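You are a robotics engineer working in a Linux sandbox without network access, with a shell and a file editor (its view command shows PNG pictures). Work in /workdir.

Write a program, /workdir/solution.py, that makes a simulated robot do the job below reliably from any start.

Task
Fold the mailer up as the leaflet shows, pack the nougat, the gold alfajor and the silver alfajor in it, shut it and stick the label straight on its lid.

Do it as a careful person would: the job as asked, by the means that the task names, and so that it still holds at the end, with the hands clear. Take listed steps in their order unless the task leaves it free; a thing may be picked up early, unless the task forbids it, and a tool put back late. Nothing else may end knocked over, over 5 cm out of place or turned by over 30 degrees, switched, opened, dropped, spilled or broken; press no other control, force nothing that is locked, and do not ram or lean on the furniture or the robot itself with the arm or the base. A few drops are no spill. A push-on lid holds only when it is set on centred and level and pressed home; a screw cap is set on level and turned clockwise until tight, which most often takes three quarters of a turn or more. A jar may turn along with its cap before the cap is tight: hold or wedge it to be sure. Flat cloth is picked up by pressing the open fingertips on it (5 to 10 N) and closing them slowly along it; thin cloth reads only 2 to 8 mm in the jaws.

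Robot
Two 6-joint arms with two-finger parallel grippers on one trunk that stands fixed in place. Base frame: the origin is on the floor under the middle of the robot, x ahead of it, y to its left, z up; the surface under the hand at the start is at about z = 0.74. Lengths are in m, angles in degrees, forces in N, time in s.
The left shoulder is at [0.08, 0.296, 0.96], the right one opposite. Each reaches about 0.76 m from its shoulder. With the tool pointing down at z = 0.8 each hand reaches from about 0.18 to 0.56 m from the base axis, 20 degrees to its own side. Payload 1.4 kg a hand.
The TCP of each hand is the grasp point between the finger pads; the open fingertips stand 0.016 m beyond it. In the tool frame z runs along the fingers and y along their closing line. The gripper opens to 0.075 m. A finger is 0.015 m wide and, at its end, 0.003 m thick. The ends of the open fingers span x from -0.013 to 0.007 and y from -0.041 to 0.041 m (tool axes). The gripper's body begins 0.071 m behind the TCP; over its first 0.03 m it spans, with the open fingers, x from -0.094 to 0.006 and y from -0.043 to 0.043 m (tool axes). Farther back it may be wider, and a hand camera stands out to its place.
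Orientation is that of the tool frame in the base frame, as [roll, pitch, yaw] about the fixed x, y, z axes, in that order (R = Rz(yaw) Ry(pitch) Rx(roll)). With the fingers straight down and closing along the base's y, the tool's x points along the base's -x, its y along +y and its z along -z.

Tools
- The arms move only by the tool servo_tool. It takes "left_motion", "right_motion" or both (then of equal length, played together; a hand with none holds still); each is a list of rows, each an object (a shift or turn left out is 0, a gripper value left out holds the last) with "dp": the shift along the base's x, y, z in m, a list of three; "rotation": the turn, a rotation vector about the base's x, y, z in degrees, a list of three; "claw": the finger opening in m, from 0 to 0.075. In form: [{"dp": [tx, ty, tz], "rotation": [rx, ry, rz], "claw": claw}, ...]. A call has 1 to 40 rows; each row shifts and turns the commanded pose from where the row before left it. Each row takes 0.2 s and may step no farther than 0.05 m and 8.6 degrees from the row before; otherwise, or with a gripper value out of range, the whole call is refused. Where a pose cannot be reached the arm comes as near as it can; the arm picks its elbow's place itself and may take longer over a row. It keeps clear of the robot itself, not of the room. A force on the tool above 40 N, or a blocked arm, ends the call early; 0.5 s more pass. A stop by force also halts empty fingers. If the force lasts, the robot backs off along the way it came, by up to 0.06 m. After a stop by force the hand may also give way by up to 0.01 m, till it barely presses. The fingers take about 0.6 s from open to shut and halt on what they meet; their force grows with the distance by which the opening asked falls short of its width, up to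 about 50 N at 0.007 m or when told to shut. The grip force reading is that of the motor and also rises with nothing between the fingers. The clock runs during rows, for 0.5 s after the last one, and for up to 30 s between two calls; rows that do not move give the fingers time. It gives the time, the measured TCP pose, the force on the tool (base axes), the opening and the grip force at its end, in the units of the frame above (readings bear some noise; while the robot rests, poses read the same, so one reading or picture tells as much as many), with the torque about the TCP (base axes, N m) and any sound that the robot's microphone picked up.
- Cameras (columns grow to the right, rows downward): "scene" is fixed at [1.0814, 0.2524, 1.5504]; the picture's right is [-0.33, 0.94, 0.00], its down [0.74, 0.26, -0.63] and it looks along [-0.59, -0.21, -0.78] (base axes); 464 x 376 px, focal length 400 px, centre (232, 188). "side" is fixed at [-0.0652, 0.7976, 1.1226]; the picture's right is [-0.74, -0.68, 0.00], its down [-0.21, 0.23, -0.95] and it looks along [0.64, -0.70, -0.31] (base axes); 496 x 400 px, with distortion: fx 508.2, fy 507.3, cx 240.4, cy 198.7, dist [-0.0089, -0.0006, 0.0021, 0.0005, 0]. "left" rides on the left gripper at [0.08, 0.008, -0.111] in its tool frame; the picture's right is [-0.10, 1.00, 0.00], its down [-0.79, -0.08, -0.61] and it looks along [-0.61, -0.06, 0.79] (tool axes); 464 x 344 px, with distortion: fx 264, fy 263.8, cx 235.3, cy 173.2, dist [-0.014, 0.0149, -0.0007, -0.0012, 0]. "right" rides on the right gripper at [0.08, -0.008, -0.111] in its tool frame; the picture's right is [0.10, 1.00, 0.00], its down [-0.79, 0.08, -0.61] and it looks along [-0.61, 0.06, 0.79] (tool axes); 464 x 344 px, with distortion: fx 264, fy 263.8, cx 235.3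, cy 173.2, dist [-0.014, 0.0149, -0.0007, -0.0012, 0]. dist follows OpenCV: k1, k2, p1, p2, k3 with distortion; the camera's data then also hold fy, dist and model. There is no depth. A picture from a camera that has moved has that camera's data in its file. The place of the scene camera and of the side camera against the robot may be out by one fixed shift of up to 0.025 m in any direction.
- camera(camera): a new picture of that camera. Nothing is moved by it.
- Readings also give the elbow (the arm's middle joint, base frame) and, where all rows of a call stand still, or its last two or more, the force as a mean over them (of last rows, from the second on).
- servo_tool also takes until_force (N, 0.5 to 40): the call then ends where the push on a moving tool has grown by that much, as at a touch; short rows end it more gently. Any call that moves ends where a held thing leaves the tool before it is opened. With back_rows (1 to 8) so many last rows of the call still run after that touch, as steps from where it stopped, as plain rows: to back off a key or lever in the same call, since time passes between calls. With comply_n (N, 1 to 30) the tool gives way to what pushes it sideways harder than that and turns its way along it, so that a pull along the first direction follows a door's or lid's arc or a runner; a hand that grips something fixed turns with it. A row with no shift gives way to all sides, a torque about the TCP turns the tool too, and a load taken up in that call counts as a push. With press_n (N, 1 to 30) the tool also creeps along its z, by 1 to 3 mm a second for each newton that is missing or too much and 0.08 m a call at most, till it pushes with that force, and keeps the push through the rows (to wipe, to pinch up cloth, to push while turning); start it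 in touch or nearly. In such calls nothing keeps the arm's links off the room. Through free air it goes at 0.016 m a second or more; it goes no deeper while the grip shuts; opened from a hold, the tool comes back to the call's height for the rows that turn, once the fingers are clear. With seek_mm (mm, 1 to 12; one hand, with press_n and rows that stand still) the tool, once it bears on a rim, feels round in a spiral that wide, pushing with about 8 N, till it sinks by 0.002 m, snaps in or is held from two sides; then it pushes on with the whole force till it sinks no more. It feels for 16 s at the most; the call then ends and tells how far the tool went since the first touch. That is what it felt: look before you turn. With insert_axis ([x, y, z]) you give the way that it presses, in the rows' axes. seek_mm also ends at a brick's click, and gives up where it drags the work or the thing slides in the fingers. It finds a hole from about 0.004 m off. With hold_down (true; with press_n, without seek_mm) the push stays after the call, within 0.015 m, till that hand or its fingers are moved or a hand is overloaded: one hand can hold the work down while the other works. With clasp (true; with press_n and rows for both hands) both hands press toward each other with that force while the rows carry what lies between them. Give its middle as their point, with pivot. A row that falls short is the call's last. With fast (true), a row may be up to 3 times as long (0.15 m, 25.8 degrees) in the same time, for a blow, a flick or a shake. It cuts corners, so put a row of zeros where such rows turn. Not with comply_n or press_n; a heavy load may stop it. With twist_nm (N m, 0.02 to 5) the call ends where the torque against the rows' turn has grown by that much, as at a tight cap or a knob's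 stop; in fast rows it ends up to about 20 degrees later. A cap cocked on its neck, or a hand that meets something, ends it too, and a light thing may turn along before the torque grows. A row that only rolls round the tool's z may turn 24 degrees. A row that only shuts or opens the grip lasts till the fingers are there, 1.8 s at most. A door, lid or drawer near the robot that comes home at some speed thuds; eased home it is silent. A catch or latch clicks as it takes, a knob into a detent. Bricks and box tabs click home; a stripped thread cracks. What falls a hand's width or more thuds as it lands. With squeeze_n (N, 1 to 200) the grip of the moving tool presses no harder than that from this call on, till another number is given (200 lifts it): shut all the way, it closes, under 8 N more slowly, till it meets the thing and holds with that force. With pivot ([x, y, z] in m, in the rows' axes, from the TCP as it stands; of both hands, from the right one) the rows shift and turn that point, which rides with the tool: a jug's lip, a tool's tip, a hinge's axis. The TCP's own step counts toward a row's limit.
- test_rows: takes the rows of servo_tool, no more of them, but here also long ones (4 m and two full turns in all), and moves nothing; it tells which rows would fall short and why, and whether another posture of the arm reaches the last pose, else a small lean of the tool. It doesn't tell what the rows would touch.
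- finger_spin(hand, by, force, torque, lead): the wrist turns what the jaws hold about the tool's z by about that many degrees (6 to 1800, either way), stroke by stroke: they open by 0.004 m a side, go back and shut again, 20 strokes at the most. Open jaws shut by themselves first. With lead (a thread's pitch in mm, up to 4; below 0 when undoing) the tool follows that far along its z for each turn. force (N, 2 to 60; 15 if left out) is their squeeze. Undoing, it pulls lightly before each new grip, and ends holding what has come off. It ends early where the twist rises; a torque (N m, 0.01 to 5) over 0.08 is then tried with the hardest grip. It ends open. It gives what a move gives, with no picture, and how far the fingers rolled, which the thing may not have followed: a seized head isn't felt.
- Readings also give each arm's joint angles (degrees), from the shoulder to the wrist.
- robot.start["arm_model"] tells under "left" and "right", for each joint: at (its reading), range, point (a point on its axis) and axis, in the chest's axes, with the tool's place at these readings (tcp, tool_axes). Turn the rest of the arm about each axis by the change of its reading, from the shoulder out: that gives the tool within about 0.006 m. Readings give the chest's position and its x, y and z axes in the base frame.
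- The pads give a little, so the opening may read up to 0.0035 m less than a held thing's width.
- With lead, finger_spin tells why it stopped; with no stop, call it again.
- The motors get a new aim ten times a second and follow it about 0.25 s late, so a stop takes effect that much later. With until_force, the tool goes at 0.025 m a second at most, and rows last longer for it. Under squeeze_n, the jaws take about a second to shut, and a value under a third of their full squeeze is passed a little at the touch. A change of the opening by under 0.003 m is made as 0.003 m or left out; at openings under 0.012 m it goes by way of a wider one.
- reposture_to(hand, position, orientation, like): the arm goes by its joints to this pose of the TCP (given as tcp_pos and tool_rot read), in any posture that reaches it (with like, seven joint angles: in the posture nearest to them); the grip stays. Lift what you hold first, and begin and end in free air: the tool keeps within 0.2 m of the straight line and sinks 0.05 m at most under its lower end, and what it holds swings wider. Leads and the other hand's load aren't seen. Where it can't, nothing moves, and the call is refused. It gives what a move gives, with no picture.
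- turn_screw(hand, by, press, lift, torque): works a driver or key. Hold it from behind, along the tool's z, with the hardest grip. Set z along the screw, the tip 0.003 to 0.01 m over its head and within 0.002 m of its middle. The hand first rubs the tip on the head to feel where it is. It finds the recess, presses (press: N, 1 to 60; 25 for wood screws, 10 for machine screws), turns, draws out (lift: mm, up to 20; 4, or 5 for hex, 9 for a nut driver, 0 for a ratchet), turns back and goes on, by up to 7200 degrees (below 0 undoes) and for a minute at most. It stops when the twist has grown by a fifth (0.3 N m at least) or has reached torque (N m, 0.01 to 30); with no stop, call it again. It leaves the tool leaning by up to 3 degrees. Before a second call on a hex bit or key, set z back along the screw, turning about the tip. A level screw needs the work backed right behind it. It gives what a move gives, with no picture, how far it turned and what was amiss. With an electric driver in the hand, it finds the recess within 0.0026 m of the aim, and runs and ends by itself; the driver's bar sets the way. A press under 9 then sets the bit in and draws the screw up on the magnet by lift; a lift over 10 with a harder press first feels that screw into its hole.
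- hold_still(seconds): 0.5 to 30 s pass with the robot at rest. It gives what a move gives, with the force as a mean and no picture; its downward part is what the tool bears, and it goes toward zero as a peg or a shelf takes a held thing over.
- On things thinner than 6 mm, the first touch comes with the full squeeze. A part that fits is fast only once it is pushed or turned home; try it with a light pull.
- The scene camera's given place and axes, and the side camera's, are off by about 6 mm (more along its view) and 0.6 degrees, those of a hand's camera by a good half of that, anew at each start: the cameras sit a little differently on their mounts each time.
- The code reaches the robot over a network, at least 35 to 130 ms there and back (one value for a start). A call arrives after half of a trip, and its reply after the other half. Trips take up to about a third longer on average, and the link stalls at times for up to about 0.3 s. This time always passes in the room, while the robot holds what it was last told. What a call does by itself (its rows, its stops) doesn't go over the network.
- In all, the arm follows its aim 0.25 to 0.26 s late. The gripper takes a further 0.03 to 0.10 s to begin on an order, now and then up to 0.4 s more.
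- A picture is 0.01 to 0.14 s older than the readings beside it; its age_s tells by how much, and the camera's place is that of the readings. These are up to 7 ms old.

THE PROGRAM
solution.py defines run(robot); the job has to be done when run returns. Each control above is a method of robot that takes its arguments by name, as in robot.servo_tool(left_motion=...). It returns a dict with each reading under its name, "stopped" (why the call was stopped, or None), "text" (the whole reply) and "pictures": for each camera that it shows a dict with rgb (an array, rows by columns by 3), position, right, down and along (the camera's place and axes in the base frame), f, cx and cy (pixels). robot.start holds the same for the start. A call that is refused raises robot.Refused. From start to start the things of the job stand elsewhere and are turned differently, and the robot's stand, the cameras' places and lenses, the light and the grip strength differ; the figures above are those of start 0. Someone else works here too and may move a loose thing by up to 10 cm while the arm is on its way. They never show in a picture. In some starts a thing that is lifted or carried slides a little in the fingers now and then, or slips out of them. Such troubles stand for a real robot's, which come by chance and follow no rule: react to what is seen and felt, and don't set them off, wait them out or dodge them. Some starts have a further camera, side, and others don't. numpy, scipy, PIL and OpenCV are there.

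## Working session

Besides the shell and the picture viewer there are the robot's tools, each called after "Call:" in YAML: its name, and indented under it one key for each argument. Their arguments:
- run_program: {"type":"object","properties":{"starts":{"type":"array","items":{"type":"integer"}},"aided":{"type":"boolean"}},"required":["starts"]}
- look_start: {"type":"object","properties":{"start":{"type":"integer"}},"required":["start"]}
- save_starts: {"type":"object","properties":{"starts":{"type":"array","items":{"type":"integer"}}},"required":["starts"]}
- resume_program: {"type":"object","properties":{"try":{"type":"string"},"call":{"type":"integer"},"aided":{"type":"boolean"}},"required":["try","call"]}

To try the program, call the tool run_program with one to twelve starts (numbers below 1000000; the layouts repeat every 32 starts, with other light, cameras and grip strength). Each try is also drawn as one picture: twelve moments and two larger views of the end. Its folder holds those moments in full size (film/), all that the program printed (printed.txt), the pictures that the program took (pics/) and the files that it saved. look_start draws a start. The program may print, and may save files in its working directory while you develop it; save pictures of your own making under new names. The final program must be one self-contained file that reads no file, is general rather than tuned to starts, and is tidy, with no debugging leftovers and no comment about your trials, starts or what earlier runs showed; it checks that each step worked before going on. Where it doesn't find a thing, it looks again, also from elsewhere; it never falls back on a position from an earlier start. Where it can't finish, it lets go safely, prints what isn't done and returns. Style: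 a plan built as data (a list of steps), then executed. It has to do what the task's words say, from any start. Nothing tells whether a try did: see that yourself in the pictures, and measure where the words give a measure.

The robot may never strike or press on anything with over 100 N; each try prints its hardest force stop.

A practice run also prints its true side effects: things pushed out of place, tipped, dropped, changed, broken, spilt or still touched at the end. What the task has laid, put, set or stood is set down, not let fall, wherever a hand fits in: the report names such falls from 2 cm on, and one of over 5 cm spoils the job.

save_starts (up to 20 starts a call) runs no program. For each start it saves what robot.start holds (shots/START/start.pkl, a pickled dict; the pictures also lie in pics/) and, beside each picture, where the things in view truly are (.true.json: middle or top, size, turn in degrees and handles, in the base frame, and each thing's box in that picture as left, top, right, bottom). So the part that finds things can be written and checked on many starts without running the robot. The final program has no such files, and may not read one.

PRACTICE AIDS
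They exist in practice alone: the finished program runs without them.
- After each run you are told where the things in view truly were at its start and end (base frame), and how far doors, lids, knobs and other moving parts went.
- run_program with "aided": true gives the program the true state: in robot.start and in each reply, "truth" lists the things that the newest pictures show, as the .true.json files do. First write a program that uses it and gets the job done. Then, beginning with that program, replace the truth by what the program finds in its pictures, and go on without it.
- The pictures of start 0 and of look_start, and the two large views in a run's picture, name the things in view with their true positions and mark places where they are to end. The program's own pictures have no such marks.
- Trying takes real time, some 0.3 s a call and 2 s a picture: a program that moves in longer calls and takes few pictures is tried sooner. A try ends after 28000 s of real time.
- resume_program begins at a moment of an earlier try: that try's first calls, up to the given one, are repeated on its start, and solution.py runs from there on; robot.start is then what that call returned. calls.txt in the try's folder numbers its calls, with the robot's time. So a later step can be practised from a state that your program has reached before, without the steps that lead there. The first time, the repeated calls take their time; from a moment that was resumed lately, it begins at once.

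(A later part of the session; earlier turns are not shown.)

```bash
cd /workdir; cat src/a_geom.py src/b_model.py src/c_vision.py
```

```text
import copy
import math

import cv2
import numpy as np
from scipy.optimize import least_squares
from scipy.spatial.transform import Rotation

# ---------------------------------------------------------------- geometry

EX, EY, EZ = np.eye(3)


def vec(*a):
    return np.array(a, float)


def unit(v):
    v = np.asarray(v, float)
    return v / max(np.linalg.norm(v), 1e-12)


def skew(v):
    return np.array([[0, -v[2], v[1]], [v[2], 0, -v[0]], [-v[1], v[0], 0]])


def rot_exp(v):
    """Rotation matrix of a rotation vector in radians."""
    angle = math.sqrt(v[0] * v[0] + v[1] * v[1] + v[2] * v[2])
    if angle < 1e-12:
        return np.eye(3)
    k = skew(v) / angle
    return np.eye(3) + math.sin(angle) * k + (1 - math.cos(angle)) * (k @ k)


def rot_log(r):
    return cv2.Rodrigues(np.ascontiguousarray(r))[0].ravel() if np.trace(r) < 2.99 else \
        0.5 * vec(r[2, 1] - r[1, 2], r[0, 2] - r[2, 0], r[1, 0] - r[0, 1])


def rot(axis, degrees):
    """Rotation about an axis, or an array of them for an array of angles."""
    k, angle = skew(unit(axis)), np.radians(degrees)[..., None, None]
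    return np.eye(3) + np.sin(angle) * k + (1 - np.cos(angle)) * (k @ k)


def turned(r, v):
    return (r @ np.asarray(v, float)[..., None])[..., 0]


def pose(p=(0, 0, 0), r=np.eye(3)):
    """A pose from a place and axes, or an array of poses from arrays of them."""
    p = np.asarray(p, float)
    t = np.zeros(np.broadcast_shapes(p.shape[:-1], r.shape[:-2]) + (4, 4))
    t[..., :3, :3], t[..., :3, 3], t[..., 3, 3] = r, p, 1
    return t


def inv(t):
    return pose(-t[:3, :3].T @ t[:3, 3], t[:3, :3].T)


def apply(t, points):
    return np.asarray(points, float) @ t[:3, :3].T + t[:3, 3]


def turn_about(point, axis, degrees):
    r = rot(axis, degrees)
    return pose(point - turned(r, point), r)


def gap(a, b):
    """Shift and rotation vector that lead from pose a to pose b."""
    return np.r_[b[:3, 3] - a[:3, 3], rot_log(b[:3, :3] @ a[:3, :3].T)]


def nudge(t, d):
    return pose(t[:3, 3] + d[:3], rot_exp(d[3:]) @ t[:3, :3])


def yaw_of(t):
    return math.degrees(math.atan2(t[1, 0], t[0, 0]))


def wrap(degrees, period=360.0):
    return (degrees + period / 2) % period - period / 2


DOWN = np.diag([-1.0, 1.0, -1.0])


class Chain:
    """Kinematics of one arm, from the model that the robot gives; angles in radians."""

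    JOINTS = [0, 1, 3, 4, 5, 6]

    def __init__(self, model, chest):
        self.at = np.radians(model["at"])[self.JOINTS]
        self.low, self.high = np.radians(model["range"])[self.JOINTS].T
        self.points = np.array(model["point"])[self.JOINTS] + chest
        self.axes = np.array([unit(a) for a in np.array(model["axis"])[self.JOINTS]])
        u, _, vt = np.linalg.svd(np.array(model["tool_axes"]).T)
        self.tool = pose(np.array(model["tcp"]) + chest, u @ vt)
        wrist = self.points[5] + self.axes[5] * ((self.points[4] - self.points[5]) @ self.axes[5])
        self.wrist = apply(inv(self.tool), wrist)
        self.bones = np.linalg.norm(np.diff([*self.points[1:4], wrist], axis=0), axis=1)
        self.sense = np.where([1, 0, 0, 0, 1, 1], -self.axes[0, 2], 1)
        self.zero = np.zeros(6)
        self.zero = self.at - self.postures(self.tool)[0]

    def postures(self, tools):
        """Joint angles for an array of poses, with the places of shoulder, elbow and both wrist joints.
        Beyond the arm's reach the elbow's angle goes on falling."""
        x, y, z = np.moveaxis(tools[..., :3, :3], -1, 0)
        wrist = tools[..., :3, 3] + turned(tools[..., :3, :3], self.wrist)
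        azimuth = np.arctan2(wrist[..., 1] - self.points[0, 1], wrist[..., 0] - self.points[0, 0])
        ahead = np.stack([np.cos(azimuth), np.sin(azimuth), 0 * azimuth], -1)
        aside = np.cross(EZ, ahead)
        pitch = np.arctan2((z * ahead).sum(-1), -z[..., 2])
        along = ahead * np.sin(pitch)[..., None] - EZ * np.cos(pitch)[..., None]
        shoulder = self.points[0] * (1, 1, 0) + EZ * self.points[1, 2] + ahead * np.linalg.norm((self.points[1] - self.points[0])[:2])
        upper, fore, short = self.bones
        span = wrist - short * along - shoulder
        cosine = ((span ** 2).sum(-1) - upper ** 2 - fore ** 2) / (2 * upper * fore)
        bend = np.arccos(np.clip(cosine, -1, 1))
        rise = np.arctan2((span * ahead).sum(-1), span[..., 2]) - np.arctan2(fore * np.sin(bend), upper + fore * np.cos(bend))
        elbow = shoulder + upper * (ahead * np.sin(rise)[..., None] + EZ * np.cos(rise)[..., None])
        fifth = np.cross(along, aside)
        q = np.stack([-azimuth, rise, bend - 6 * np.maximum(cosine - 1, 0), np.pi - pitch - rise - bend,
                      np.arcsin(np.clip((z * aside).sum(-1), -1, 1)), np.arctan2(-(fifth * y).sum(-1), -(fifth * x).sum(-1))], -1)
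        return q * self.sense + self.zero, np.stack([shoulder, elbow, shoulder + span, wrist], -2)

    def tools(self, q):
        """The tool's poses for an array of joint angles."""
        out = self.tool
        for i in reversed(range(6)):
            out = turn_about(self.points[i], self.axes[i], np.degrees(q[..., i] - self.at[i])) @ out
        return out

    def frames(self, q):
        """Point and axis of each joint, and the tool's pose."""
        r, t = np.eye(3), np.zeros(3)
        points, axes = np.empty((6, 3)), np.empty((6, 3))
        for i in range(6):
            points[i], axes[i] = r @ self.points[i] + t, r @ self.axes[i]
            step = rot_exp(self.axes[i] * (q[i] - self.at[i]))
            t = t + r @ (self.points[i] - step @ self.points[i])
            r = r @ step
        return points, axes, pose(t, r) @ self.tool

    def forward(self, q):
        return self.frames(q)[2]

    def jacobian(self, q):
        points, axes, tool = self.frames(q)
        return np.vstack([np.cross(axes, tool[:3, 3] - points).T, axes.T]), tool

    def load(self, q):
        """The torque of the arm's own weight about each joint, in N m."""
        points, axes, tool = self.frames(q)
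        centres = [(points[1] + points[2]) / 2, (points[2] + points[3]) / 2, points[4], points[5], apply(tool, (-0.04, 0, -0.1))]
        weights = 9.81 * vec(1.47, 0.98, 0.47, 0.4, 0.7)
        torque = np.zeros(6)
        for j in range(1, 6):
            arm = weights[j - 1:] @ (centres[j - 1:] - points[j])
            torque[j] = arm[0] * axes[j, 1] - arm[1] * axes[j, 0]
        return torque

    def inverse(self, target, q, limits=(-np.inf, np.inf), rounds=40):
        """Joint angles nearest to the target pose, and what is left of the way in m."""
        weight = vec(1, 1, 1, 0.2, 0.2, 0.2)
        q = np.array(q, float)
        for _ in range(rounds):
            jac, tool = self.jacobian(q)
            error = gap(tool, target) * weight
            if np.linalg.norm(error) < 2e-5:
                break
            jac = jac * weight[:, None]
            step = np.linalg.solve(jac.T @ jac + 1e-4 * np.eye(6), jac.T @ error)
            pinned = (q + step < limits[0]) & (q <= limits[0]) | (q + step > limits[1]) & (q >= limits[1])
            if pinned.any():
                jac = jac * ~pinned
                step = np.linalg.solve(jac.T @ jac + 1e-4 * np.eye(6), jac.T @ error)
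            q = np.clip(q + step / max(1.0, np.abs(step).max() / 0.4), *limits)
            if np.abs(step).max() < 1e-5:
                break
        return q, float(np.linalg.norm(error))


# ---------------------------------------------------------------- the mailer's shape
# Its frame: origin in the middle of the base, x toward the lid, y to the left, z up.

CARD = 0.003
HALF_DEPTH, HALF_WIDTH, HEIGHT = 0.054, 0.0833, 0.0727
LID_HINGE, FLAP_HINGE = HALF_DEPTH + HEIGHT, 0.2311
SIDES = {"left": 1, "right": -1}


def blank_panels():
    """Each panel of the flat blank: parent, a point of its crease, the way it extends, outline."""

    def mirrored(half):
        return half + [(u, -v) for u, v in reversed(half) if v]

    slot = [(0.0175, 0.074), (0.0395, 0.074), (0.0395, 0.0785), (0.0175, 0.0785)]
    ear = [(0.0565, 0.080), (0.1245, 0.080), (0.1228, 0.105), (0.110, 0.1288), (0.061, 0.1288), (0.0572, 0.125)]
    inner = [(0.052, 0.1631), (0.0505, 0.2335), (0.038, 0.2335), (0.037, 0.2375), (0.020, 0.2375), (0.019, 0.2335)]
    wing = [(0.128, 0.0723), (0.226, 0.0723), (0.203, 0.135), (0.173, 0.135), (0.160, 0.126), (0.148, 0.114),
            (0.139, 0.102), (0.133, 0.090)]
    panels = {
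        "base": (None, (0, 0), (1, 0), mirrored([(-HALF_DEPTH, HALF_WIDTH), (HALF_DEPTH, HALF_WIDTH)])),
        "front": ("base", (-HALF_DEPTH, 0), (-1, 0), mirrored(
            [(-0.1155, 0), (-0.1185, 0.0078), (-0.1264, 0.011), (-0.1264, 0.080), (-HALF_DEPTH, 0.080)])),
        "back": ("base", (HALF_DEPTH, 0), (1, 0), mirrored([(HALF_DEPTH, 0.080), (LID_HINGE, 0.080)])),
        "lid": ("back", (LID_HINGE, 0), (1, 0), mirrored([(LID_HINGE, 0.0723), (FLAP_HINGE, 0.0723)])),
        "flap": ("lid", (FLAP_HINGE, 0), (1, 0), mirrored(
            [(FLAP_HINGE, 0.0665), (0.278, 0.0665), (0.288, 0.0638), (0.295, 0.0565), (0.2977, 0.0465)])),
    }
    holes = []
    for side, s in SIDES.items():
        parts = {
            "front ear": ("front", 0.080, [(-u, v) for u, v in ear]),
            "back ear": ("back", 0.080, ear),
            "outer": ("base", HALF_WIDTH, [(-0.0555, HALF_WIDTH), (0.0555, HALF_WIDTH), (0.0555, 0.1563), (-0.0555, 0.1563)]),
            "top": (side + " outer", 0.1563, [(-0.052, 0.1563), (0.052, 0.1563), (0.052, 0.1631), (-0.052, 0.1631)]),
            "inner": (side + " top", 0.1631, inner + [(-u, v) for u, v in reversed(inner)]),
            "wing": ("lid", 0.0723, wing),
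        }
        for part, (parent, crease, outline) in parts.items():
            panels[side + " " + part] = (parent, (0, s * crease), (0, s), [(u, s * v) for u, v in outline])
        holes += [[(k * u, s * v) for u, v in slot] for k in (1, -1)]
    return panels, holes


PANELS, SLOTS = blank_panels()
NAMES = list(PANELS)
INDEX = {name: i for i, name in enumerate(NAMES)}
PARENT = [INDEX.get(PANELS[n][0], -1) for n in NAMES]
OUTLINES = [np.array([corner + (0,) for corner in PANELS[n][3]], float) for n in NAMES]
CREASE_POINT = np.array([PANELS[n][1] + (0,) for n in NAMES], float)
CREASE_AXIS = np.array([np.cross(PANELS[n][2] + (0,), EZ) for n in NAMES])


def carried_by():
    """[i, j] tells whether folding crease j moves panel i."""
    table = np.zeros((len(NAMES), len(NAMES)), bool)
    for i in range(len(NAMES)):
        j = i
        while j > 0:
            table[i, j] = True
            j = PARENT[j]
    return table


CARRIED = carried_by()
MAP_ORIGIN, MAP_STEP = vec(-0.135, -0.245), 0.0005


def panel_map():
    """The flat blank as a raster of panel numbers, -1 beside it."""
    image = np.full((981, 881), 255, np.uint8)
    for value, outline in [(i, PANELS[n][3]) for i, n in enumerate(NAMES)] + [(255, s) for s in SLOTS]:
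        cv2.fillPoly(image, [np.round((np.array(outline) - MAP_ORIGIN) / MAP_STEP * 8).astype(np.int32)], value, shift=3)
    return image.astype(np.int8)


PANEL_MAP = panel_map()


def outline_samples(step=0.004):
    """Points along every panel's outline: panel number, point and outward normal in the flat blank."""
    owner, points, normals = [], [], []
    for i, outline, inward in [(i, PANELS[n][3], 1) for i, n in enumerate(NAMES)] + [(0, s, -1) for s in SLOTS]:
        corners = np.array(outline)
        following = np.roll(corners, -1, 0)
        sense = inward * np.sign(np.sum(corners[:, 0] * following[:, 1] - corners[:, 1] * following[:, 0]))
        for a, b in zip(corners, following):
            count = int(np.linalg.norm(b - a) / step)
            along = unit(b - a)
            for k in range(count):
                owner.append(i)
                points.append([*(a + (b - a) * (k + 0.5) / count), 0])
                normals.append([sense * along[1], -sense * along[0], 0])
    return np.array(owner), np.array(points), np.array(normals)


EDGE_OWNER, EDGE_POINT, EDGE_NORMAL = outline_samples()


class Mailer:
    """Where the mailer is and how far each crease is folded, in degrees."""

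    def __init__(self, frame, angles=None):
        self.frame = frame
        self.angles = np.zeros(len(NAMES)) if angles is None else np.array(angles, float)

    def __getitem__(self, name):
        return self.angles[INDEX[name]]

    def folded(self, changes):
        other = Mailer(self.frame.copy(), self.angles)
        for name, angle in changes.items():
            other.angles[INDEX[name]] = angle
        return other

    def moved(self, motion):
        return Mailer(motion @ self.frame, self.angles)

    def poses(self):
        """For each panel, the transform from the flat blank into the base frame."""
        out = [self.frame]
        for i in range(1, len(NAMES)):
            out.append(out[PARENT[i]] @ turn_about(CREASE_POINT[i], CREASE_AXIS[i], self.angles[i]))
        return np.array(out)

    def point(self, panel, u, v, w=0.0):
        return apply(self.poses()[INDEX[panel]], (u, v, w))


def cast(poses, eye, targets):
    """For rays from the eye through the targets: the first panel met (-1 for none) and how far along."""
    first, reach = np.full(len(targets), -1), np.full(len(targets), np.inf)
    for i, panel in enumerate(poses):
        origin = (eye - panel[:3, 3]) @ panel[:3, :3]
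        rays = (targets - eye) @ panel[:3, :3]
        t = -origin[2] / np.where(np.abs(rays[:, 2]) < 1e-9, 1e-9, rays[:, 2])
        cell = np.clip(np.round((origin[:2] + t[:, None] * rays[:, :2] - MAP_ORIGIN) / MAP_STEP), 0, (880, 980)).astype(int)
        hit = (PANEL_MAP[cell[:, 1], cell[:, 0]] == i) & (t > 0) & (t < reach)
        first[hit], reach[hit] = i, t[hit]
    return first, reach


# ---------------------------------------------------------------- pictures

def box_corners(xs, ys, zs):
    return [(x, y, z) for x in xs for y in ys for z in zs]


# A finger's cross sections in the tool frame: z, least x, greatest x, thickness.
FINGER_SECTIONS = [(0.016, -0.007, 0.007, 0.003), (-0.011, -0.028, 0.007, 0.007), (-0.045, -0.056, 0.008, 0.020),
                   (-0.064, -0.098, 0.008, 0.024), (-0.080, -0.098, 0.008, 0.024)]


def gripper_pieces(opening):
    """Convex pieces of a gripper in its tool frame; the last two are the camera and its boom."""
    pieces = []
    for s in (1, -1):
        rings = [box_corners((back, front), (s * opening / 2, s * (opening / 2 + thick)), (z,))
                 for z, back, front, thick in FINGER_SECTIONS]
        pieces += [a + b for a, b in zip(rings, rings[1:])]
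    pieces.append(box_corners((-0.096, 0.007), (-0.043, 0.043), (-0.071, -0.098)))
    pieces.append(box_corners((-0.096, -0.014), (-0.030, 0.030), (-0.098, -0.200)))
    pieces.append(box_corners((-0.014, 0.085), (-0.013, 0.013), (-0.118, -0.138)))
    pieces.append(box_corners((0.078, 0.112), (-0.022, 0.022), (-0.102, -0.136)))
    return [np.array(p) for p in pieces]


def sample(image, xy):
    """Bilinear samples of an image at an array (rows, columns, 2) of pixel places."""
< truncated lines 360-370 >
....centre = vec(picture["cx"], picture["cy"])
        self.dist = np.array(picture.get("dist", np.zeros(5)), float)
        u, _, vt = np.linalg.svd(np.array([picture["right"], picture["down"], picture["along"]]).T)
        self.given = pose(picture["position"], u @ vt)
        self.expect(self.given, np.diag([0.015] * 3 + [0.012] * 3) ** 2)
        smooth = cv2.GaussianBlur(self.rgb, (0, 0), 0.7)
        self.green = np.log((smooth[..., 1] + 8) / (smooth[..., 0] + 8))
        self.card_green = 0.53
        self.hidden = np.zeros((self.height, self.width), np.uint8)

    def expect(self, camera, covariance):
        self.prior, self.pose, self.covariance = camera, camera.copy(), covariance

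    @property
    def teal(self):
        """About 1 on the card, 0 on grey things and below 0 on wood."""
        return 1 + (self.green - np.float32(self.card_green)) / np.float32(0.5)

    def project(self, points):
        """Pixel places and depths."""
        local = (np.atleast_2d(points) - self.pose[:3, 3]) @ self.pose[:3, :3]
        depth = local[:, 2]
        x, y = np.clip(local[:, :2] / np.maximum(depth, 1e-3)[:, None], -3, 3).T
        k1, k2, p1, p2, k3 = self.dist
        r2 = np.minimum(x * x + y * y, 2.0)
        radial = 1 + r2 * (k1 + r2 * (k2 + r2 * k3))
        bent = np.c_[x * radial + 2 * p1 * x * y + p2 * (r2 + 2 * x * x), y * radial + p1 * (r2 + 2 * y * y) + 2 * p2 * x * y]
        return bent * self.focal + self.centre, depth

    def rays(self, pixels):
        """Directions in the base frame, of depth 1."""
        matrix = np.array([[self.focal[0], 0, self.centre[0]], [0, self.focal[1], self.centre[1]], [0, 0, 1]])
        flat = cv2.undistortPoints(np.asarray(pixels, float).reshape(-1, 1, 2), matrix, self.dist).reshape(-1, 2)
        return np.c_[flat, np.ones(len(flat))] @ self.pose[:3, :3].T

    def on_level(self, pixels, z):
        rays = self.rays(pixels)
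        return self.pose[:3, 3] + rays * ((z - self.pose[2, 3]) / rays[:, 2])[:, None]

    def within(self, pixels, border=0):
        return (pixels >= border).all(-1) & (pixels <= vec(self.width, self.height) - 1 - border).all(-1)

    def hide(self, corners, margin):
        """Marks what a convex body covers."""
        pixels, depth = self.project(corners)
        if depth.max() < 0.02:
            return
        near = depth > 0.01
        hull = cv2.convexHull(np.round(pixels[near]).astype(np.int32))
        cv2.fillConvexPoly(self.hidden, hull, 1)
        cv2.polylines(self.hidden, [hull], True, 1, int(np.clip(2 * margin * self.focal[0] / depth[near].mean(), 1, 80)))

    def steepness(self, points, normals):
        """How fast a pixel moves along its normal when the point moves."""
        local = (points - self.pose[:3, 3]) @ self.pose[:3, :3]
        n = normals * self.focal
        inner = np.c_[n, -(n * local[:, :2]).sum(1) / local[:, 2]] / local[:, 2:]
        return inner @ self.pose[:3, :3].T


def outline_in(view, poses):
    """The part of the mailer's silhouette that the view should show: panel, point, pixel and its outward normal."""
    turned = poses[EDGE_OWNER, :3, :3]
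    points = np.einsum("nij,nj->ni", turned, EDGE_POINT) + poses[EDGE_OWNER, :3, 3]
    outward, face = np.einsum("nij,nj->ni", turned, EDGE_NORMAL), turned[:, :, 2]
    eye = view.pose[:3, 3]
    sight = points - eye
    across = np.cross(np.cross(face, outward), sight)
    across *= (np.sign((across * outward).sum(1)) / (np.linalg.norm(across, axis=1) + 1e-12))[:, None]
    points = points + face * (np.sign((across * face).sum(1)) * CARD / 2)[:, None]
    pixels, depth = view.project(points)
    keep = view.within(pixels, 4) & (depth > 0.03)
    owner, points, pixels, depth, across, outward, face = (
        a[keep] for a in (EDGE_OWNER, points, pixels, depth, across, outward, face))
    pixel_size = (depth / view.focal[0])[:, None]
    along = view.project(points + np.cross(face, outward) * 1e-3)[0] - pixels
    normals = np.c_[-along[:, 1], along[:, 0]]
    length = np.linalg.norm(along, axis=1)
    normals /= (length + 1e-9)[:, None]
    normals *= np.sign(((view.project(points + across * 1e-3)[0] - pixels) * normals).sum(1))[:, None]
    weight = np.minimum(length * pixel_size[:, 0] / 1e-3, 1) * np.minimum(0.004 / pixel_size[:, 0] / 3, 1)
    count = len(points)
    met = cast(poses, eye, np.vstack([points + across * pixel_size * k for k in (0.7, 3.0)]))[0]
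    free = (met[:count] < 0) & (met[count:] < 0) & (weight > 0.05)
    return tuple(a[free] for a in (owner, points, pixels, normals, weight))


def find_rims(view, pixels, normals, reach):
    """How far along each normal the card really ends, and where such an end was found."""
    steps = np.arange(-reach - 3, reach + 3.01, 0.5)
    places = pixels[:, None] + steps[None, :, None] * normals[:, None]
    teal = sample(view.teal, places)
    unseen = (sample(view.hidden, places) > 0) | ~view.within(places)
    n = len(steps) - 12
    part = lambda a, k: a[:, 6 + k:6 + k + n]
    ends = (part(teal, 0) > 0.3) & (part(teal, 1) <= 0.3) & (part(teal, 5) < 0.25)
    ends &= np.maximum(part(teal, -3), part(teal, -6)) > 0.55
    ends &= ~(part(unseen, -4) | part(unseen, 0) | part(unseen, 5))
    distance = np.where(ends, np.abs(steps[6:6 + n]), np.inf)
    rows, best = np.arange(len(pixels)), distance.argmin(1)
    found = np.isfinite(distance[rows, best])
    window = best[:, None] + np.arange(13)
    colours = sample(view.rgb, places[rows[:, None], window])
    inside, outside = colours[:, 1], colours[:, 12]
    change = outside - inside
    share = ((colours - inside[:, None]) * change[:, None]).sum(2) / ((change * change).sum(1)[:, None] + 1)
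    last = 11 - np.argmax(share[:, 11::-1] < 0.5, axis=1)
    a, b = share[rows, last], share[rows, last + 1]
    offset = steps[best + last] + 0.5 * np.clip((0.5 - a) / (b - a + 1e-6), 0, 1)
    seen = ~unseen[:, len(steps) // 2 - 4:len(steps) // 2 + 6].any(1)
    return offset, found, seen


class Fit:
    """Moves a guess of the mailer and the cameras' poses until the outlines agree with the pictures."""

    def __init__(self, views, guess, shift=0.0, turn=0.0, slack=None):
        self.views, self.guess = views, guess
        self.mailer = guess.folded({})
        spread = np.zeros(len(NAMES))
        for name, degrees in (slack or {}).items():
            spread[INDEX[name]] = math.radians(degrees)
        self.spread = np.maximum(np.r_[shift, shift, math.radians(turn), spread[1:]], 1e-6)
        self.size = len(self.spread)
        self.covariance, self.agreement, self.support = None, [], np.zeros(len(NAMES))

    def drift(self):
        """How far the estimate has moved from the guess."""
        moved = gap(self.guess.frame, self.mailer.frame)
        return np.concatenate([moved[[0, 1, 5]], np.radians(self.mailer.angles - self.guess.angles)[1:]]
                              + [gap(v.prior, v.pose) for v in self.views])

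    def step(self, reach):
        poses = self.mailer.poses()
        total = self.size + 6 * len(self.views)
        prior = np.zeros((total, total))
        prior[:self.size, :self.size] = np.diag(self.spread ** -2)
        pivots = np.einsum("nij,nj->ni", poses[:, :3, :3], CREASE_POINT) + poses[:, :3, 3]
        axes = np.einsum("nij,nj->ni", poses[:, :3, :3], CREASE_AXIS)
        blocks, misses, weights = [np.zeros((0, total))], [np.zeros(0)], [np.zeros(0)]
        self.agreement, self.support = [], np.zeros(len(NAMES))
        for k, view in enumerate(self.views):
            own = slice(self.size + 6 * k, self.size + 6 * k + 6)
            prior[own, own] = np.linalg.inv(view.covariance)
            owner, points, pixels, normals, weight = outline_in(view, poses)
            if not len(points):
                self.agreement.append((0, 0))
                continue
            offset, found, seen = find_rims(view, pixels, normals, reach)
            close = found & (np.abs(offset) < 1.5)
            self.agreement.append((int(close.sum()), int((seen | close).sum())))
            np.add.at(self.support, owner[close], 1)
            owner, points, normals = owner[found], points[found], normals[found]
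            g = view.steepness(points, normals)
            rows = np.zeros((len(g), total))
            rows[:, :2] = g[:, :2]
            rows[:, 2] = np.cross(points - self.mailer.frame[:3, 3], g)[:, 2]
            lever = np.cross(axes[None], points[:, None] - pivots[None])
            rows[:, 3:self.size] = ((lever * g[:, None]).sum(2) * CARRIED[owner])[:, 1:]
            rows[:, own] = -np.c_[g, np.cross(points - view.pose[:3, 3], g)]
            blocks.append(rows)
            misses.append(offset[found])
            weights.append(weight[found])
        rows, miss, weight = np.vstack(blocks), np.concatenate(misses), np.concatenate(weights)
        scale, drift, change = max(0.7, reach / 4), self.drift(), np.zeros(total)
        for _ in range(3):
            robust = weight / (1 + ((miss - rows @ change) / scale) ** 2) / (2 * scale) ** 2
            normal = rows.T @ (rows * robust[:, None]) + prior
            change = np.linalg.solve(normal, rows.T @ (robust * miss) - prior @ drift)
        self.covariance = np.linalg.inv(normal)
        self.mailer.frame = nudge(self.mailer.frame, vec(change[0], change[1], 0, 0, 0, change[2]))
        self.mailer.angles[1:] += np.degrees(change[3:self.size])
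        for k, view in enumerate(self.views):
            view.pose = nudge(view.pose, change[self.size + 6 * k:self.size + 6 * k + 6])

    def run(self, reach=24):
        for r in (40, 40, 32, 24, 24, 16, 16, 12, 8, 8, 5, 5, 3, 3, 3):
            if r <= reach:
                self.step(r)
        return self

    def doubt(self, name):
        """Standard deviation of a crease's angle, in degrees."""
        return math.degrees(math.sqrt(self.covariance[2 + INDEX[name], 2 + INDEX[name]]))


def mismatch(views, mailer):
    """The area in m2 in which the views and the mailer's shape disagree on whether there is card."""
    area, poses = 0.0, mailer.poses()
    for view in views:
        drawn = np.zeros((view.height, view.width), np.uint8)
        for panel, outline in zip(poses, OUTLINES):
            pixels, depth = view.project(apply(panel, outline))
            if depth.min() > 0.02:
                cv2.fillPoly(drawn, [np.round(pixels * 4).astype(np.int32)], 1, shift=2)
        teal, seen = view.teal, view.hidden == 0
        wrong = (seen & (drawn > 0) & (teal < 0.15)).sum() + (seen & (drawn == 0) & (teal > 0.6)).sum()
        area += wrong * (np.linalg.norm(view.pose[:3, 3] - mailer.frame[:3, 3]) / view.focal[0]) ** 2
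    return area


FINGER_CONTOUR = np.array([(0.008, 0.0236, -0.055), (0.0066, 0.007, -0.0112), (0.0067, 0.0022, 0.0146),
                           (0.0067, -0.0004, 0.0146), (-0.0068, -0.0003, 0.0146), (-0.056, 0.0018, -0.045)])


def mount_from_fingers(views, nominal, opening):
    """The camera's true pose in the tool frame, from where its own fingers show in these views."""
    points, tangents = [], []
    for s in (1, -1):
        corners = FINGER_CONTOUR * (1, s, 1) + (0, s * opening / 2, 0)
        for a, b, count in zip(corners, corners[1:], (12, 8, 3, 5, 12)):
            points += [a + (b - a) * (k + 0.5) / count for k in range(count)]
            tangents += [unit(b - a)] * count
    points, tangents = np.array(points), np.array(tangents)
    slopes = [[cv2.Sobel(np.log(v.rgb + 8), cv2.CV_32F, *d) for d in ((1, 0), (0, 1))] for v in views]
    lens = copy.copy(views[0])
    spread = vec(0.0022, 0.0022, 0.004, 0.003, 0.003, 0.003)

    def pixels(x, at=points):
        lens.pose = nominal @ pose(x[:3], rot_exp(x[3:]))
        return lens.project(at)[0]

    def contrast(places, normals):
        return sum(np.sqrt(np.linalg.norm(sample(gx, places) * normals[..., :1] + sample(gy, places) * normals[..., 1:], axis=2))
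                   for gx, gy in slopes)

    x = np.zeros(6)
    start = pixels(x)
    along = pixels(x, points + tangents * 1e-4) - start
    normals = np.c_[-along[:, 1], along[:, 0]] / np.linalg.norm(along, axis=1)[:, None]
    shifts = np.stack(np.meshgrid(*[np.arange(-20, 21.0)] * 2), -1).reshape(-1, 2)
    goal = np.vstack([start[part] + shifts[contrast(start[part] + shifts[:, None], normals[None, part]).sum(1).argmax()]
                      for part in (slice(0, 40), slice(40, 80))])
    x = least_squares(lambda x: np.r_[(pixels(x) - goal).ravel() / 4, x / spread], x).x
    for reach in (3, 2, 2):
        steps = np.arange(-reach, reach + 0.01, 0.25)
        now = pixels(x)
        strength = contrast(now[:, None] + steps[None, :, None] * normals[:, None], normals[:, None]) ** 2
        weight = np.maximum(strength - 0.6 * strength.max(1, keepdims=True), 0)
        weight *= np.abs(steps - steps[strength.argmax(1)][:, None]) < 1.6
        goal = now + normals * ((weight * steps).sum(1) / (weight.sum(1) + 1e-9))[:, None]
        x = least_squares(lambda x: np.r_[((pixels(x) - goal) * normals).sum(1) / 0.5, x / spread], x, loss="soft_l1").x
    return nominal @ pose(x[:3], rot_exp(x[3:]))


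def card_colour(view):
    """The greenest colour that covers a good part of the view, which is the card's; None if there is none."""
    red, green, blue = view.rgb.transpose(2, 0, 1)
    likely = (green > 60) & (view.green > 0.33) & (blue < 1.3 * green) & (blue > 0.7 * green) & (view.hidden == 0)
    likely = cv2.erode(likely.astype(np.uint8), np.ones((5, 5), np.uint8)) > 0
    return float(np.percentile(view.green[likely], 55)) if likely.sum() > 800 else None


def find_blank(views, level):
    """A rough frame of the flat blank, by laying its shape over the table as the views show it."""
    cell = 0.005
    xs, ys = np.arange(-0.15, 1.15, cell), np.arange(-0.75, 0.85, cell)
    grid = np.stack(list(np.meshgrid(xs, ys, indexing="ij")) + [np.full((len(xs), len(ys)), level)], -1).reshape(-1, 3)
    votes = np.zeros((len(xs), len(ys)), np.float32)
    for view in views:
        pixels, depth = view.project(grid)
        pixels = pixels.reshape(len(xs), len(ys), 2)
        teal = sample(view.teal, pixels)
        seen = view.within(pixels) & (depth.reshape(teal.shape) > 0.05) & (sample(view.hidden, pixels) == 0)
        votes += seen * ((teal > 0.6) * 1.0 - (teal < -0.1) * 1.0).astype(np.float32)
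    half = 62
    offsets = np.stack(np.meshgrid(*[np.arange(-half, half + 1) * cell] * 2, indexing="ij"), -1)
    best = (-np.inf, None)
    for yaw in range(-180, 180, 3):
        shape = (sample((PANEL_MAP >= 0).astype(np.float32), (offsets @ rot(EZ, yaw)[:2, :2] - MAP_ORIGIN) / MAP_STEP))
        shape = 1.5 * shape - 0.5 * cv2.dilate(shape, np.ones((11, 11), np.uint8))
        _, score, _, (j, i) = cv2.minMaxLoc(cv2.matchTemplate(votes, shape, cv2.TM_CCORR))
        if score > best[0]:
            best = (score, pose((xs[i + half], ys[j + half], level), rot(EZ, yaw)))
    return best[1] if best[0] * cell ** 2 > 0.03 else None
```

```bash
cd /workdir; cat src/d_robot.py src/e_calib.py
```

```text
# ---------------------------------------------------------------- the robot

TABLE = 0.74
TIP = 0.016
FRICTION = np.radians([0.41, 0.32, 0.48, 1.0, 0.92, 0.93])
FRICTION_PER_LOAD = np.radians([0, 0.14, 0.13, 0.14, 0, 0])
SCATTER = np.radians([0.12, 0.2, 0.3, 0.3, 0.15, 0.15])
BACKLASH = np.radians([0.13, 0.10, 0.06, 0.17, 0.12, 0.14])
STIFFNESS = vec(80, 80, 80, 10, 10, 10)
ROW_TIME = 0.2


class Unfinished(Exception):
    """A step could not be done."""


class Stop:
    """A point of a hand's path: its pose, its jaw opening, the force it exerts and what its fingers may touch.
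    The pose may be an array of candidates."""

    def __init__(self, tool, claw=None, force=(0, 0, 0), touch=()):
        self.tool, self.claw, self.force, self.touch = tool, claw, np.asarray(force, float), touch

    def but(self, shift=(0, 0, 0), **changes):
        other = copy.copy(self)
        other.__dict__.update(changes)
        other.tool = pose(other.tool[..., :3, 3] + shift, other.tool[..., :3, :3])
        return other

    def carried(self, motion):
        return self.but(tool=motion @ self.tool)

    def back(self, distance):
        """Drawn back along the fingers, without force."""
        return self.but(self.tool[..., :3, 2] * -distance, force=np.zeros(3))


class Hand:
    """One arm: what its motors read, where it was told to be, and where its tool truly is."""

    def __init__(self, name, start):
        self.name, self.side = name, SIDES[name]
        self.chain = Chain(start["arm_model"][name], np.array(start["chest position"]))
        self.offset = np.zeros(6)
        self.lean = np.zeros(6)
        self.habit = np.tile([1.0, 0.0], (6, 1))
        self.habit_doubt = np.tile(np.diag([0.15, math.radians(0.25)]) ** 2, (6, 1, 1))
        self.calibrated = False
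        self.read(start)
        self.aim = self.reading.copy()
        self.goal = self.tool()
        self.claw, self.force = self.opening, np.zeros(3)
        self.mount = self.nominal_mount = inv(self.reading) @ View(start["pictures"][name]).given

    def read(self, reply):
        name = self.name
        turn = Rotation.from_euler("xyz", reply[name + "_tool_rot"], degrees=True).as_matrix()
        self.reading = pose(reply[name + "_tcp_pos"], turn)
        self.motor = self.chain.inverse(self.reading, np.radians(reply[name + "_joint angles"])[Chain.JOINTS], rounds=3)[0]
        self.opening = float(reply[name + "_grip_width"])
        self.wrench = np.r_[reply[name + "_contact_force"], reply[name + "_torque"]]

    def joints(self):
        return self.motor + self.offset - BACKLASH * self.lean

    def tool(self):
        return self.chain.forward(self.joints())

    def limits(self, spare=0.0):
        low = self.chain.low + self.offset + 0.035
        low[2] = max(low[2], math.radians(21))
        return low + spare, self.chain.high + self.offset - 0.035 - spare

    def solve(self, target, seed=None, spare=0.0):
        """True joint angles for a pose, and by how much it is missed; spare keeps them off their limits."""
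        limits = self.limits(spare)
        return self.chain.inverse(target, np.clip(self.chain.postures(target)[0], *limits) if seed is None else seed, limits)

    def band(self, q):
        return FRICTION + FRICTION_PER_LOAD * np.abs(self.chain.load(q))

    def lead(self, q, lean):
        """How far a command has to be ahead of the motors to keep them going that way."""
        return self.habit[:, 0] * self.band(q) * lean + self.habit[:, 1]

    def asked(self):
        return self.chain.inverse(self.aim, self.motor)[0]

    def learn(self, moved):
        """Adapts the friction's size and bias to how far the joints trail after a move through free air."""
        miss = self.asked() - self.motor - self.lead(self.motor, self.lean)
        for j, band in enumerate(self.band(self.motor)):
            if moved[j] and abs(miss[j]) < 0.02:
                slope = vec(band * self.lean[j], 1)
                spread = self.habit_doubt[j] @ slope
                gain = spread / (slope @ spread + SCATTER[j] ** 2)
                self.habit[j] += gain * miss[j]
                self.habit_doubt[j] -= 0.9 * np.outer(gain, spread)

    def command(self, q, lean, force):
        """The pose to ask for, so that the joints rest at q when they come from the side of lean and exert the force."""
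        wanted = q - self.offset + BACKLASH * lean + self.lead(q, lean) + self.chain.jacobian(q)[0][:3].T @ force / STIFFNESS
        return self.chain.forward(np.clip(wanted, self.chain.low + 0.006, self.chain.high - 0.006))

    def push(self):
        """The force that the tool exerts, as far as the joints' lag shows it while they move."""
        torque = STIFFNESS * (self.asked() - self.motor - self.lead(self.motor, self.lean))
        weight = 1 / (STIFFNESS * SCATTER)
        return np.linalg.lstsq(self.chain.jacobian(self.motor)[0][:3].T * weight[:, None], torque * weight, rcond=None)[0]


def between(a, b, share):
    return nudge(a, gap(a, b) * share)


class Rig:
    """Moves the hands along paths of true tool poses and takes pictures whose poses are corrected."""

    def __init__(self, robot):
        self.robot = robot
        self.hands = {name: Hand(name, robot.start) for name in SIDES}
        self.left, self.right = self.hands["left"], self.hands["right"]
        self.fixed = [name for name in ("scene", "side") if name in robot.start["pictures"]]
        self.fixed_pose = {}
        self.card_green = {}
        self.reply = robot.start

    def take(self, reply):
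        self.reply = reply
        for hand in self.hands.values():
            hand.read(reply)
        return reply

    def play(self, commands, claws=None, **options):
        """Sends commanded poses, one a row, as many for each hand. Tells whether all rows ran."""
        rows = {hand: [] for hand in commands}
        last = {hand: hand.aim for hand in commands}
        for k in range(len(next(iter(commands.values())))):
            steps = {hand: gap(last[hand], poses[k]) for hand, poses in commands.items()}
            parts = int(max(max(np.linalg.norm(d[:3]) / 0.048, np.linalg.norm(d[3:]) / 0.145) for d in steps.values())) + 1
            for hand, d in steps.items():
                for _ in range(parts):
                    row = {"dp": (d[:3] / parts).tolist(), "rotation": np.degrees(d[3:] / parts).tolist()}
                    if claws and hand in claws:
                        hand.claw = row["claw"] = float(np.clip(claws[hand][k], 0, 0.075))
                    rows[hand].append(row)
                last[hand] = commands[hand][k]
        count = len(next(iter(rows.values())))
        for first in range(0, count, 40):
            motions = {hand.name + "_motion": part[first:first + 40] for hand, part in rows.items()}
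            reply = self.take(self.robot.servo_tool(**motions, **options))
            if reply["stopped"] or "out of reach" in reply["text"]:
                trace("cut short", reply["stopped"], [line for line in reply["text"].split("\n") if "reach" in line])  #dev
                for hand in commands:
                    self.anchor(hand)
                return False
        for hand in commands:
            hand.aim = last[hand]
        return True

    def anchor(self, hand):
        """Commands the pose where the hand is, after a call that ended at an unknown point of its rows."""
        hand.aim, hand.goal, hand.force = hand.reading.copy(), hand.tool(), np.zeros(3)
        turn = Rotation.from_matrix(hand.aim[:3, :3]).as_euler("xyz", degrees=True)
        self.take(self.robot.reposture_to(hand=hand.name, position=hand.aim[:3, 3].tolist(), orientation=turn.tolist()))

    def follow(self, tracks, rest=1, **options):
        """Runs tracks of rows (true joint angles, opening, force), leading each joint by its friction."""
        commands, claws = {}, {}
        for hand, track in tracks.items():
            track = track + track[-1:] * rest
            lean, before, commands[hand] = hand.lean.copy(), hand.joints(), []
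            for q, _, force in track:
                moving = np.abs(q - before) > 0.002
                lean = np.where(moving, np.sign(q - before), lean)
                before = np.where(moving, q, before)
                commands[hand].append(hand.command(q, lean, force))
            claws[hand] = [claw for _, claw, _ in track]
            hand.lean, hand.goal, hand.force = lean, hand.chain.forward(track[-1][0]), track[-1][2]
        return self.play(commands, claws, **options)

    def move(self, paths, speed=0.12, free=False, **options):
        """Takes each hand through its stops: on straight lines, or by its joints where free."""
        paths = {hand: path if isinstance(path, list) else [path] for hand, path in paths.items()}
        legs = max(len(path) for path in paths.values())
        tracks = {hand: [] for hand in paths}
        at = {}
        for hand in paths:
            begin = hand.goal if hand.force.any() else hand.tool()
            at[hand] = (Stop(begin, hand.claw, hand.force), hand.solve(begin, hand.joints())[0])
        for leg in range(legs):
            ends, count = {}, 1
            for hand, path in paths.items():
                (begin, q), end = at[hand], path[min(leg, len(path) - 1)]
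                q_end, miss = hand.solve(end.tool, None if free else q)
                if miss > 0.002:  #dev
                    trace("miss", hand.name, round(miss, 4), np.degrees(q_end).round())  #dev
                ends[hand] = (end.but(claw=begin.claw if end.claw is None else end.claw), q_end)
                way = gap(begin.tool, end.tool)
                way = max(np.linalg.norm(way[:3]), 0.2 * np.linalg.norm(way[3:]), 0.2 * np.abs(q_end - q).max())
                count = max(count, math.ceil(way / (speed * ROW_TIME)), math.ceil(np.linalg.norm(end.force - begin.force) / 4))
            shares = np.arange(1, count + 1) / count
            if leg == legs - 1 and speed > 0.05:
                shares = np.r_[shares[:-1], 1 - 0.45 / count, 1 - 0.12 / count, 1]
            for hand in paths:
                (begin, q), (end, q_end) = at[hand], ends[hand]
                for share in shares:
                    q = at[hand][1] + (q_end - at[hand][1]) * share if free else hand.solve(between(begin.tool, end.tool, share), q)[0]
                    tracks[hand].append((q, begin.claw + (end.claw - begin.claw) * share, begin.force + (end.force - begin.force) * share))
                at[hand] = (end, q)
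        done = self.follow(tracks, **options)
        if done and free:
            for hand, track in tracks.items():
                hand.learn(np.abs(track[-1][0] - track[-6:][0][0]) > 0.03)
        return done

    def grip(self, hand, opening, **options):
        """Moves the jaws alone."""
        self.play({hand: [hand.aim] * 3}, {hand: [opening] * 3}, **options)

    def wait(self, seconds):
        self.take(self.robot.hold_still(seconds=seconds))

    def settle(self, hands, within=0.001, tries=3):
        """Corrects what friction has left between the hands and their goals."""
        for _ in range(tries):
            off = [h for h in hands if np.linalg.norm(gap(h.tool(), h.goal)[:3]) > within]
            if not off:
                return
            commands = {}
            for hand in off:
                error = hand.solve(hand.goal, hand.joints())[0] - hand.joints()
                wrong = np.abs(error) > 0.0015
                turning = wrong & (error * hand.lean <= 0)
                hand.lean = np.where(turning, np.sign(error), hand.lean)
                lead, needed = hand.asked() - hand.motor, hand.lead(hand.motor, hand.lean)
                lead = np.where(turning, needed + 2 * BACKLASH * hand.lean, np.where(wrong, (lead + needed) / 2, lead))
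                wanted = np.clip(hand.motor + lead + error * wrong, hand.chain.low + 0.006, hand.chain.high - 0.006)
                commands[hand] = [hand.chain.forward(wanted)] * 2
            self.play(commands)

    def view(self, name, picture=None):
        """A picture from a camera, with its best known pose and the robot marked as hiding what it covers."""
        view = View(picture or self.robot.camera(camera=name)["pictures"][name])
        own = self.hands.get(name)
        if own:
            view.motor, view.lean = own.motor.copy(), own.lean.copy()
            points, axes, tool = own.chain.frames(own.joints())
            camera = tool @ own.mount
            jac = np.vstack([np.cross(axes, camera[:3, 3] - points).T, axes.T])
            doubt = np.radians([0.12, 0.12, 0.15, 0.2, 0.2, 0.25] if own.calibrated else [1.5, 1.5, 1.5, 2, 2, 4])
            floor = [0.0005] * 3 + [0.001] * 3 if own.calibrated else [0.004] * 3 + [0.005] * 3
            view.expect(camera, jac @ np.diag(doubt ** 2) @ jac.T + np.diag(floor) ** 2)
        elif name in self.fixed_pose:
            view.expect(*self.fixed_pose[name])
        for hand in self.hands.values():
            points, _, tool = hand.chain.frames(hand.joints())
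            exact = hand.calibrated and (own or name in self.fixed_pose)
            margin = 0.003 if exact and hand is own else 0.006 if exact or hand is own else 0.015
            for piece in gripper_pieces(hand.opening)[:-3 if hand is own else None]:
                view.hide(apply(tool, piece), margin)
            if hand is not own:
                for a, b in ((1, 2), (2, 3), (3, 5), (4, 5)):
                    view.hide(np.array([points[a], points[b], points[b] + 1e-3]), 0.045)
        if name not in self.card_green and card_colour(view) is not None:
            self.card_green[name] = card_colour(view)
        view.card_green = self.card_green.get(name, view.card_green)
        view.name = name
        return view


# ---------------------------------------------------------------- getting the bearings

def facing(heading, pitch=0.0, roll=0.0):
    """Tool axes: the camera looks toward heading; pitch swings the fingers that way, roll to its left."""
    return rot(EZ, heading) @ rot(EY, np.negative(pitch)) @ rot(EX, roll) @ DOWN


def bearing(hand, point):
    """The direction in which the hand's arm stretches to reach a point."""
    away = np.asarray(point)[:2] - hand.chain.points[0][:2]
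    return math.degrees(math.atan2(away[1], away[0]))


def leaning(hand, point, heading, lean):
    """Tool axes with the fingers swung away from the arm's own shoulder."""
    toward = bearing(hand, point)
    return rot(rot(EZ, toward) @ EY, -lean) @ facing(heading)


def looking_at(point, axes, height):
    """The tool pose at that height over a point from which the hand's camera sees the point well."""
    sight = axes @ unit((-0.42, 0, 0.9))
    eye_to_tool = -axes @ vec(0.08, 0, -0.11)
    return pose(point + sight * (height - eye_to_tool[2]) / sight[2] + eye_to_tool, axes)


def parked(hand):
    return Stop(pose((0.27, hand.side * 0.36, 0.99), facing(-hand.side * 10, 12)))


def sightings(rig, hand, blank):
    """Pictures of the flat blank from several postures of one arm."""
    views = []
    for turn, lean, ahead, across, height in ((0, 5, 0.03, 0, 0.17), (50, 15, 0.0, 0.03, 0.13), (-50, 15, 0.05, 0.03, 0.13),
                                              (0, 25, 0.03, -0.02, 0.12), (0, -8, 0.0, 0.09, 0.12)):
        point = apply(blank.frame, (ahead, hand.side * across, 0))
        for extra in range(0, 40, 5):
            target = looking_at(point, leaning(hand, point, bearing(hand, point) + turn, lean + extra), height)
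            if hand.solve(target, spare=0.05)[1] < 0.001:
                break
        rig.move({hand: Stop(target, 0.075)}, 0.25, free=True)
        views.append(rig.view(hand.name))
    hand.mount = mount_from_fingers(views, hand.nominal_mount, hand.opening)
    return views


def solve_offsets(rig, seen, blank):
    """Joint offsets of both arms, camera mounts and the blank's place, from cameras located against the blank."""
    hands = list(rig.hands.values())
    spread = np.r_[np.tile(np.r_[np.radians([1.5, 1.0, 1.0, 1.5, 1.5, 3.5]), [0.0004] * 3, [0.002] * 3], 2), 0.05, 0.05, 0.0005, 0.2]

    def placed(x):
        return nudge(blank.frame, vec(x[24], x[25], x[26], 0, 0, x[27]))

    def misses(x):
        out, moved = [], placed(x) @ inv(blank.frame)
        for view, weight in seen:
            k = hands.index(rig.hands[view.name])
            own = x[12 * k:12 * k + 12]
            camera = hands[k].chain.forward(view.motor + own[:6] - BACKLASH * view.lean) @ hands[k].mount
            out.append(weight @ gap(camera @ pose(own[6:9], rot_exp(own[9:])), moved @ view.pose))
        return np.concatenate(out + [x / spread])

    result = least_squares(misses, np.zeros(28), x_scale=spread, loss="soft_l1", f_scale=2)
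    x = result.x
    trace("calibration", np.sqrt(np.mean(result.fun ** 2)).round(2), np.degrees(x[:6]).round(1), np.degrees(x[12:18]).round(1), x[24:])  #dev
    return x, placed(x), float(np.sqrt(np.mean(result.fun ** 2)))


def calibrate(rig):
    """Finds the flat blank and uses it as the measure for both arms and all cameras. Returns the blank."""
    level = TABLE + CARD / 2
    views = [rig.view(name, picture) for name, picture in rig.robot.start["pictures"].items()]
    frame = find_blank(views, level)
    blank = Fit(views, Mailer(frame), 0.03, 5).run().mailer
    seen = []
    for hand, other in ((rig.left, rig.right), (rig.right, rig.left)):
        rig.move({other: parked(other)}, 0.25, free=True)
        for view in sightings(rig, hand, blank):
            fit = Fit([view], blank).run(40)
            trace(hand.name, fit.agreement)  #dev
            agree, expected = fit.agreement[0]
            if agree > 80 and agree > 0.7 * expected:
                floor = np.diag([0.0004] * 3 + [0.0015] * 3) ** 2
                seen.append((view, np.linalg.cholesky(np.linalg.inv(fit.covariance[-6:, -6:] + floor)).T))
    x, frame, misfit = solve_offsets(rig, seen, blank)
    for k, hand in enumerate(rig.hands.values()):
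        own = x[12 * k:12 * k + 12]
        hand.offset, hand.mount, hand.calibrated = own[:6], hand.mount @ pose(own[6:9], rot_exp(own[9:])), True
    frame[2, 3] = level
    blank = Mailer(frame)
    rig.move({hand: parked(hand) for hand in rig.hands.values()}, 0.25, free=True)
    for name in rig.fixed:
        view = rig.view(name)
        fit = Fit([view], blank).run()
        trace(name, fit.agreement)  #dev
        rig.fixed_pose[name] = (view.pose, fit.covariance[-6:, -6:] * 0.3 + np.diag([0.0002] * 6) ** 2)
    return blank
```

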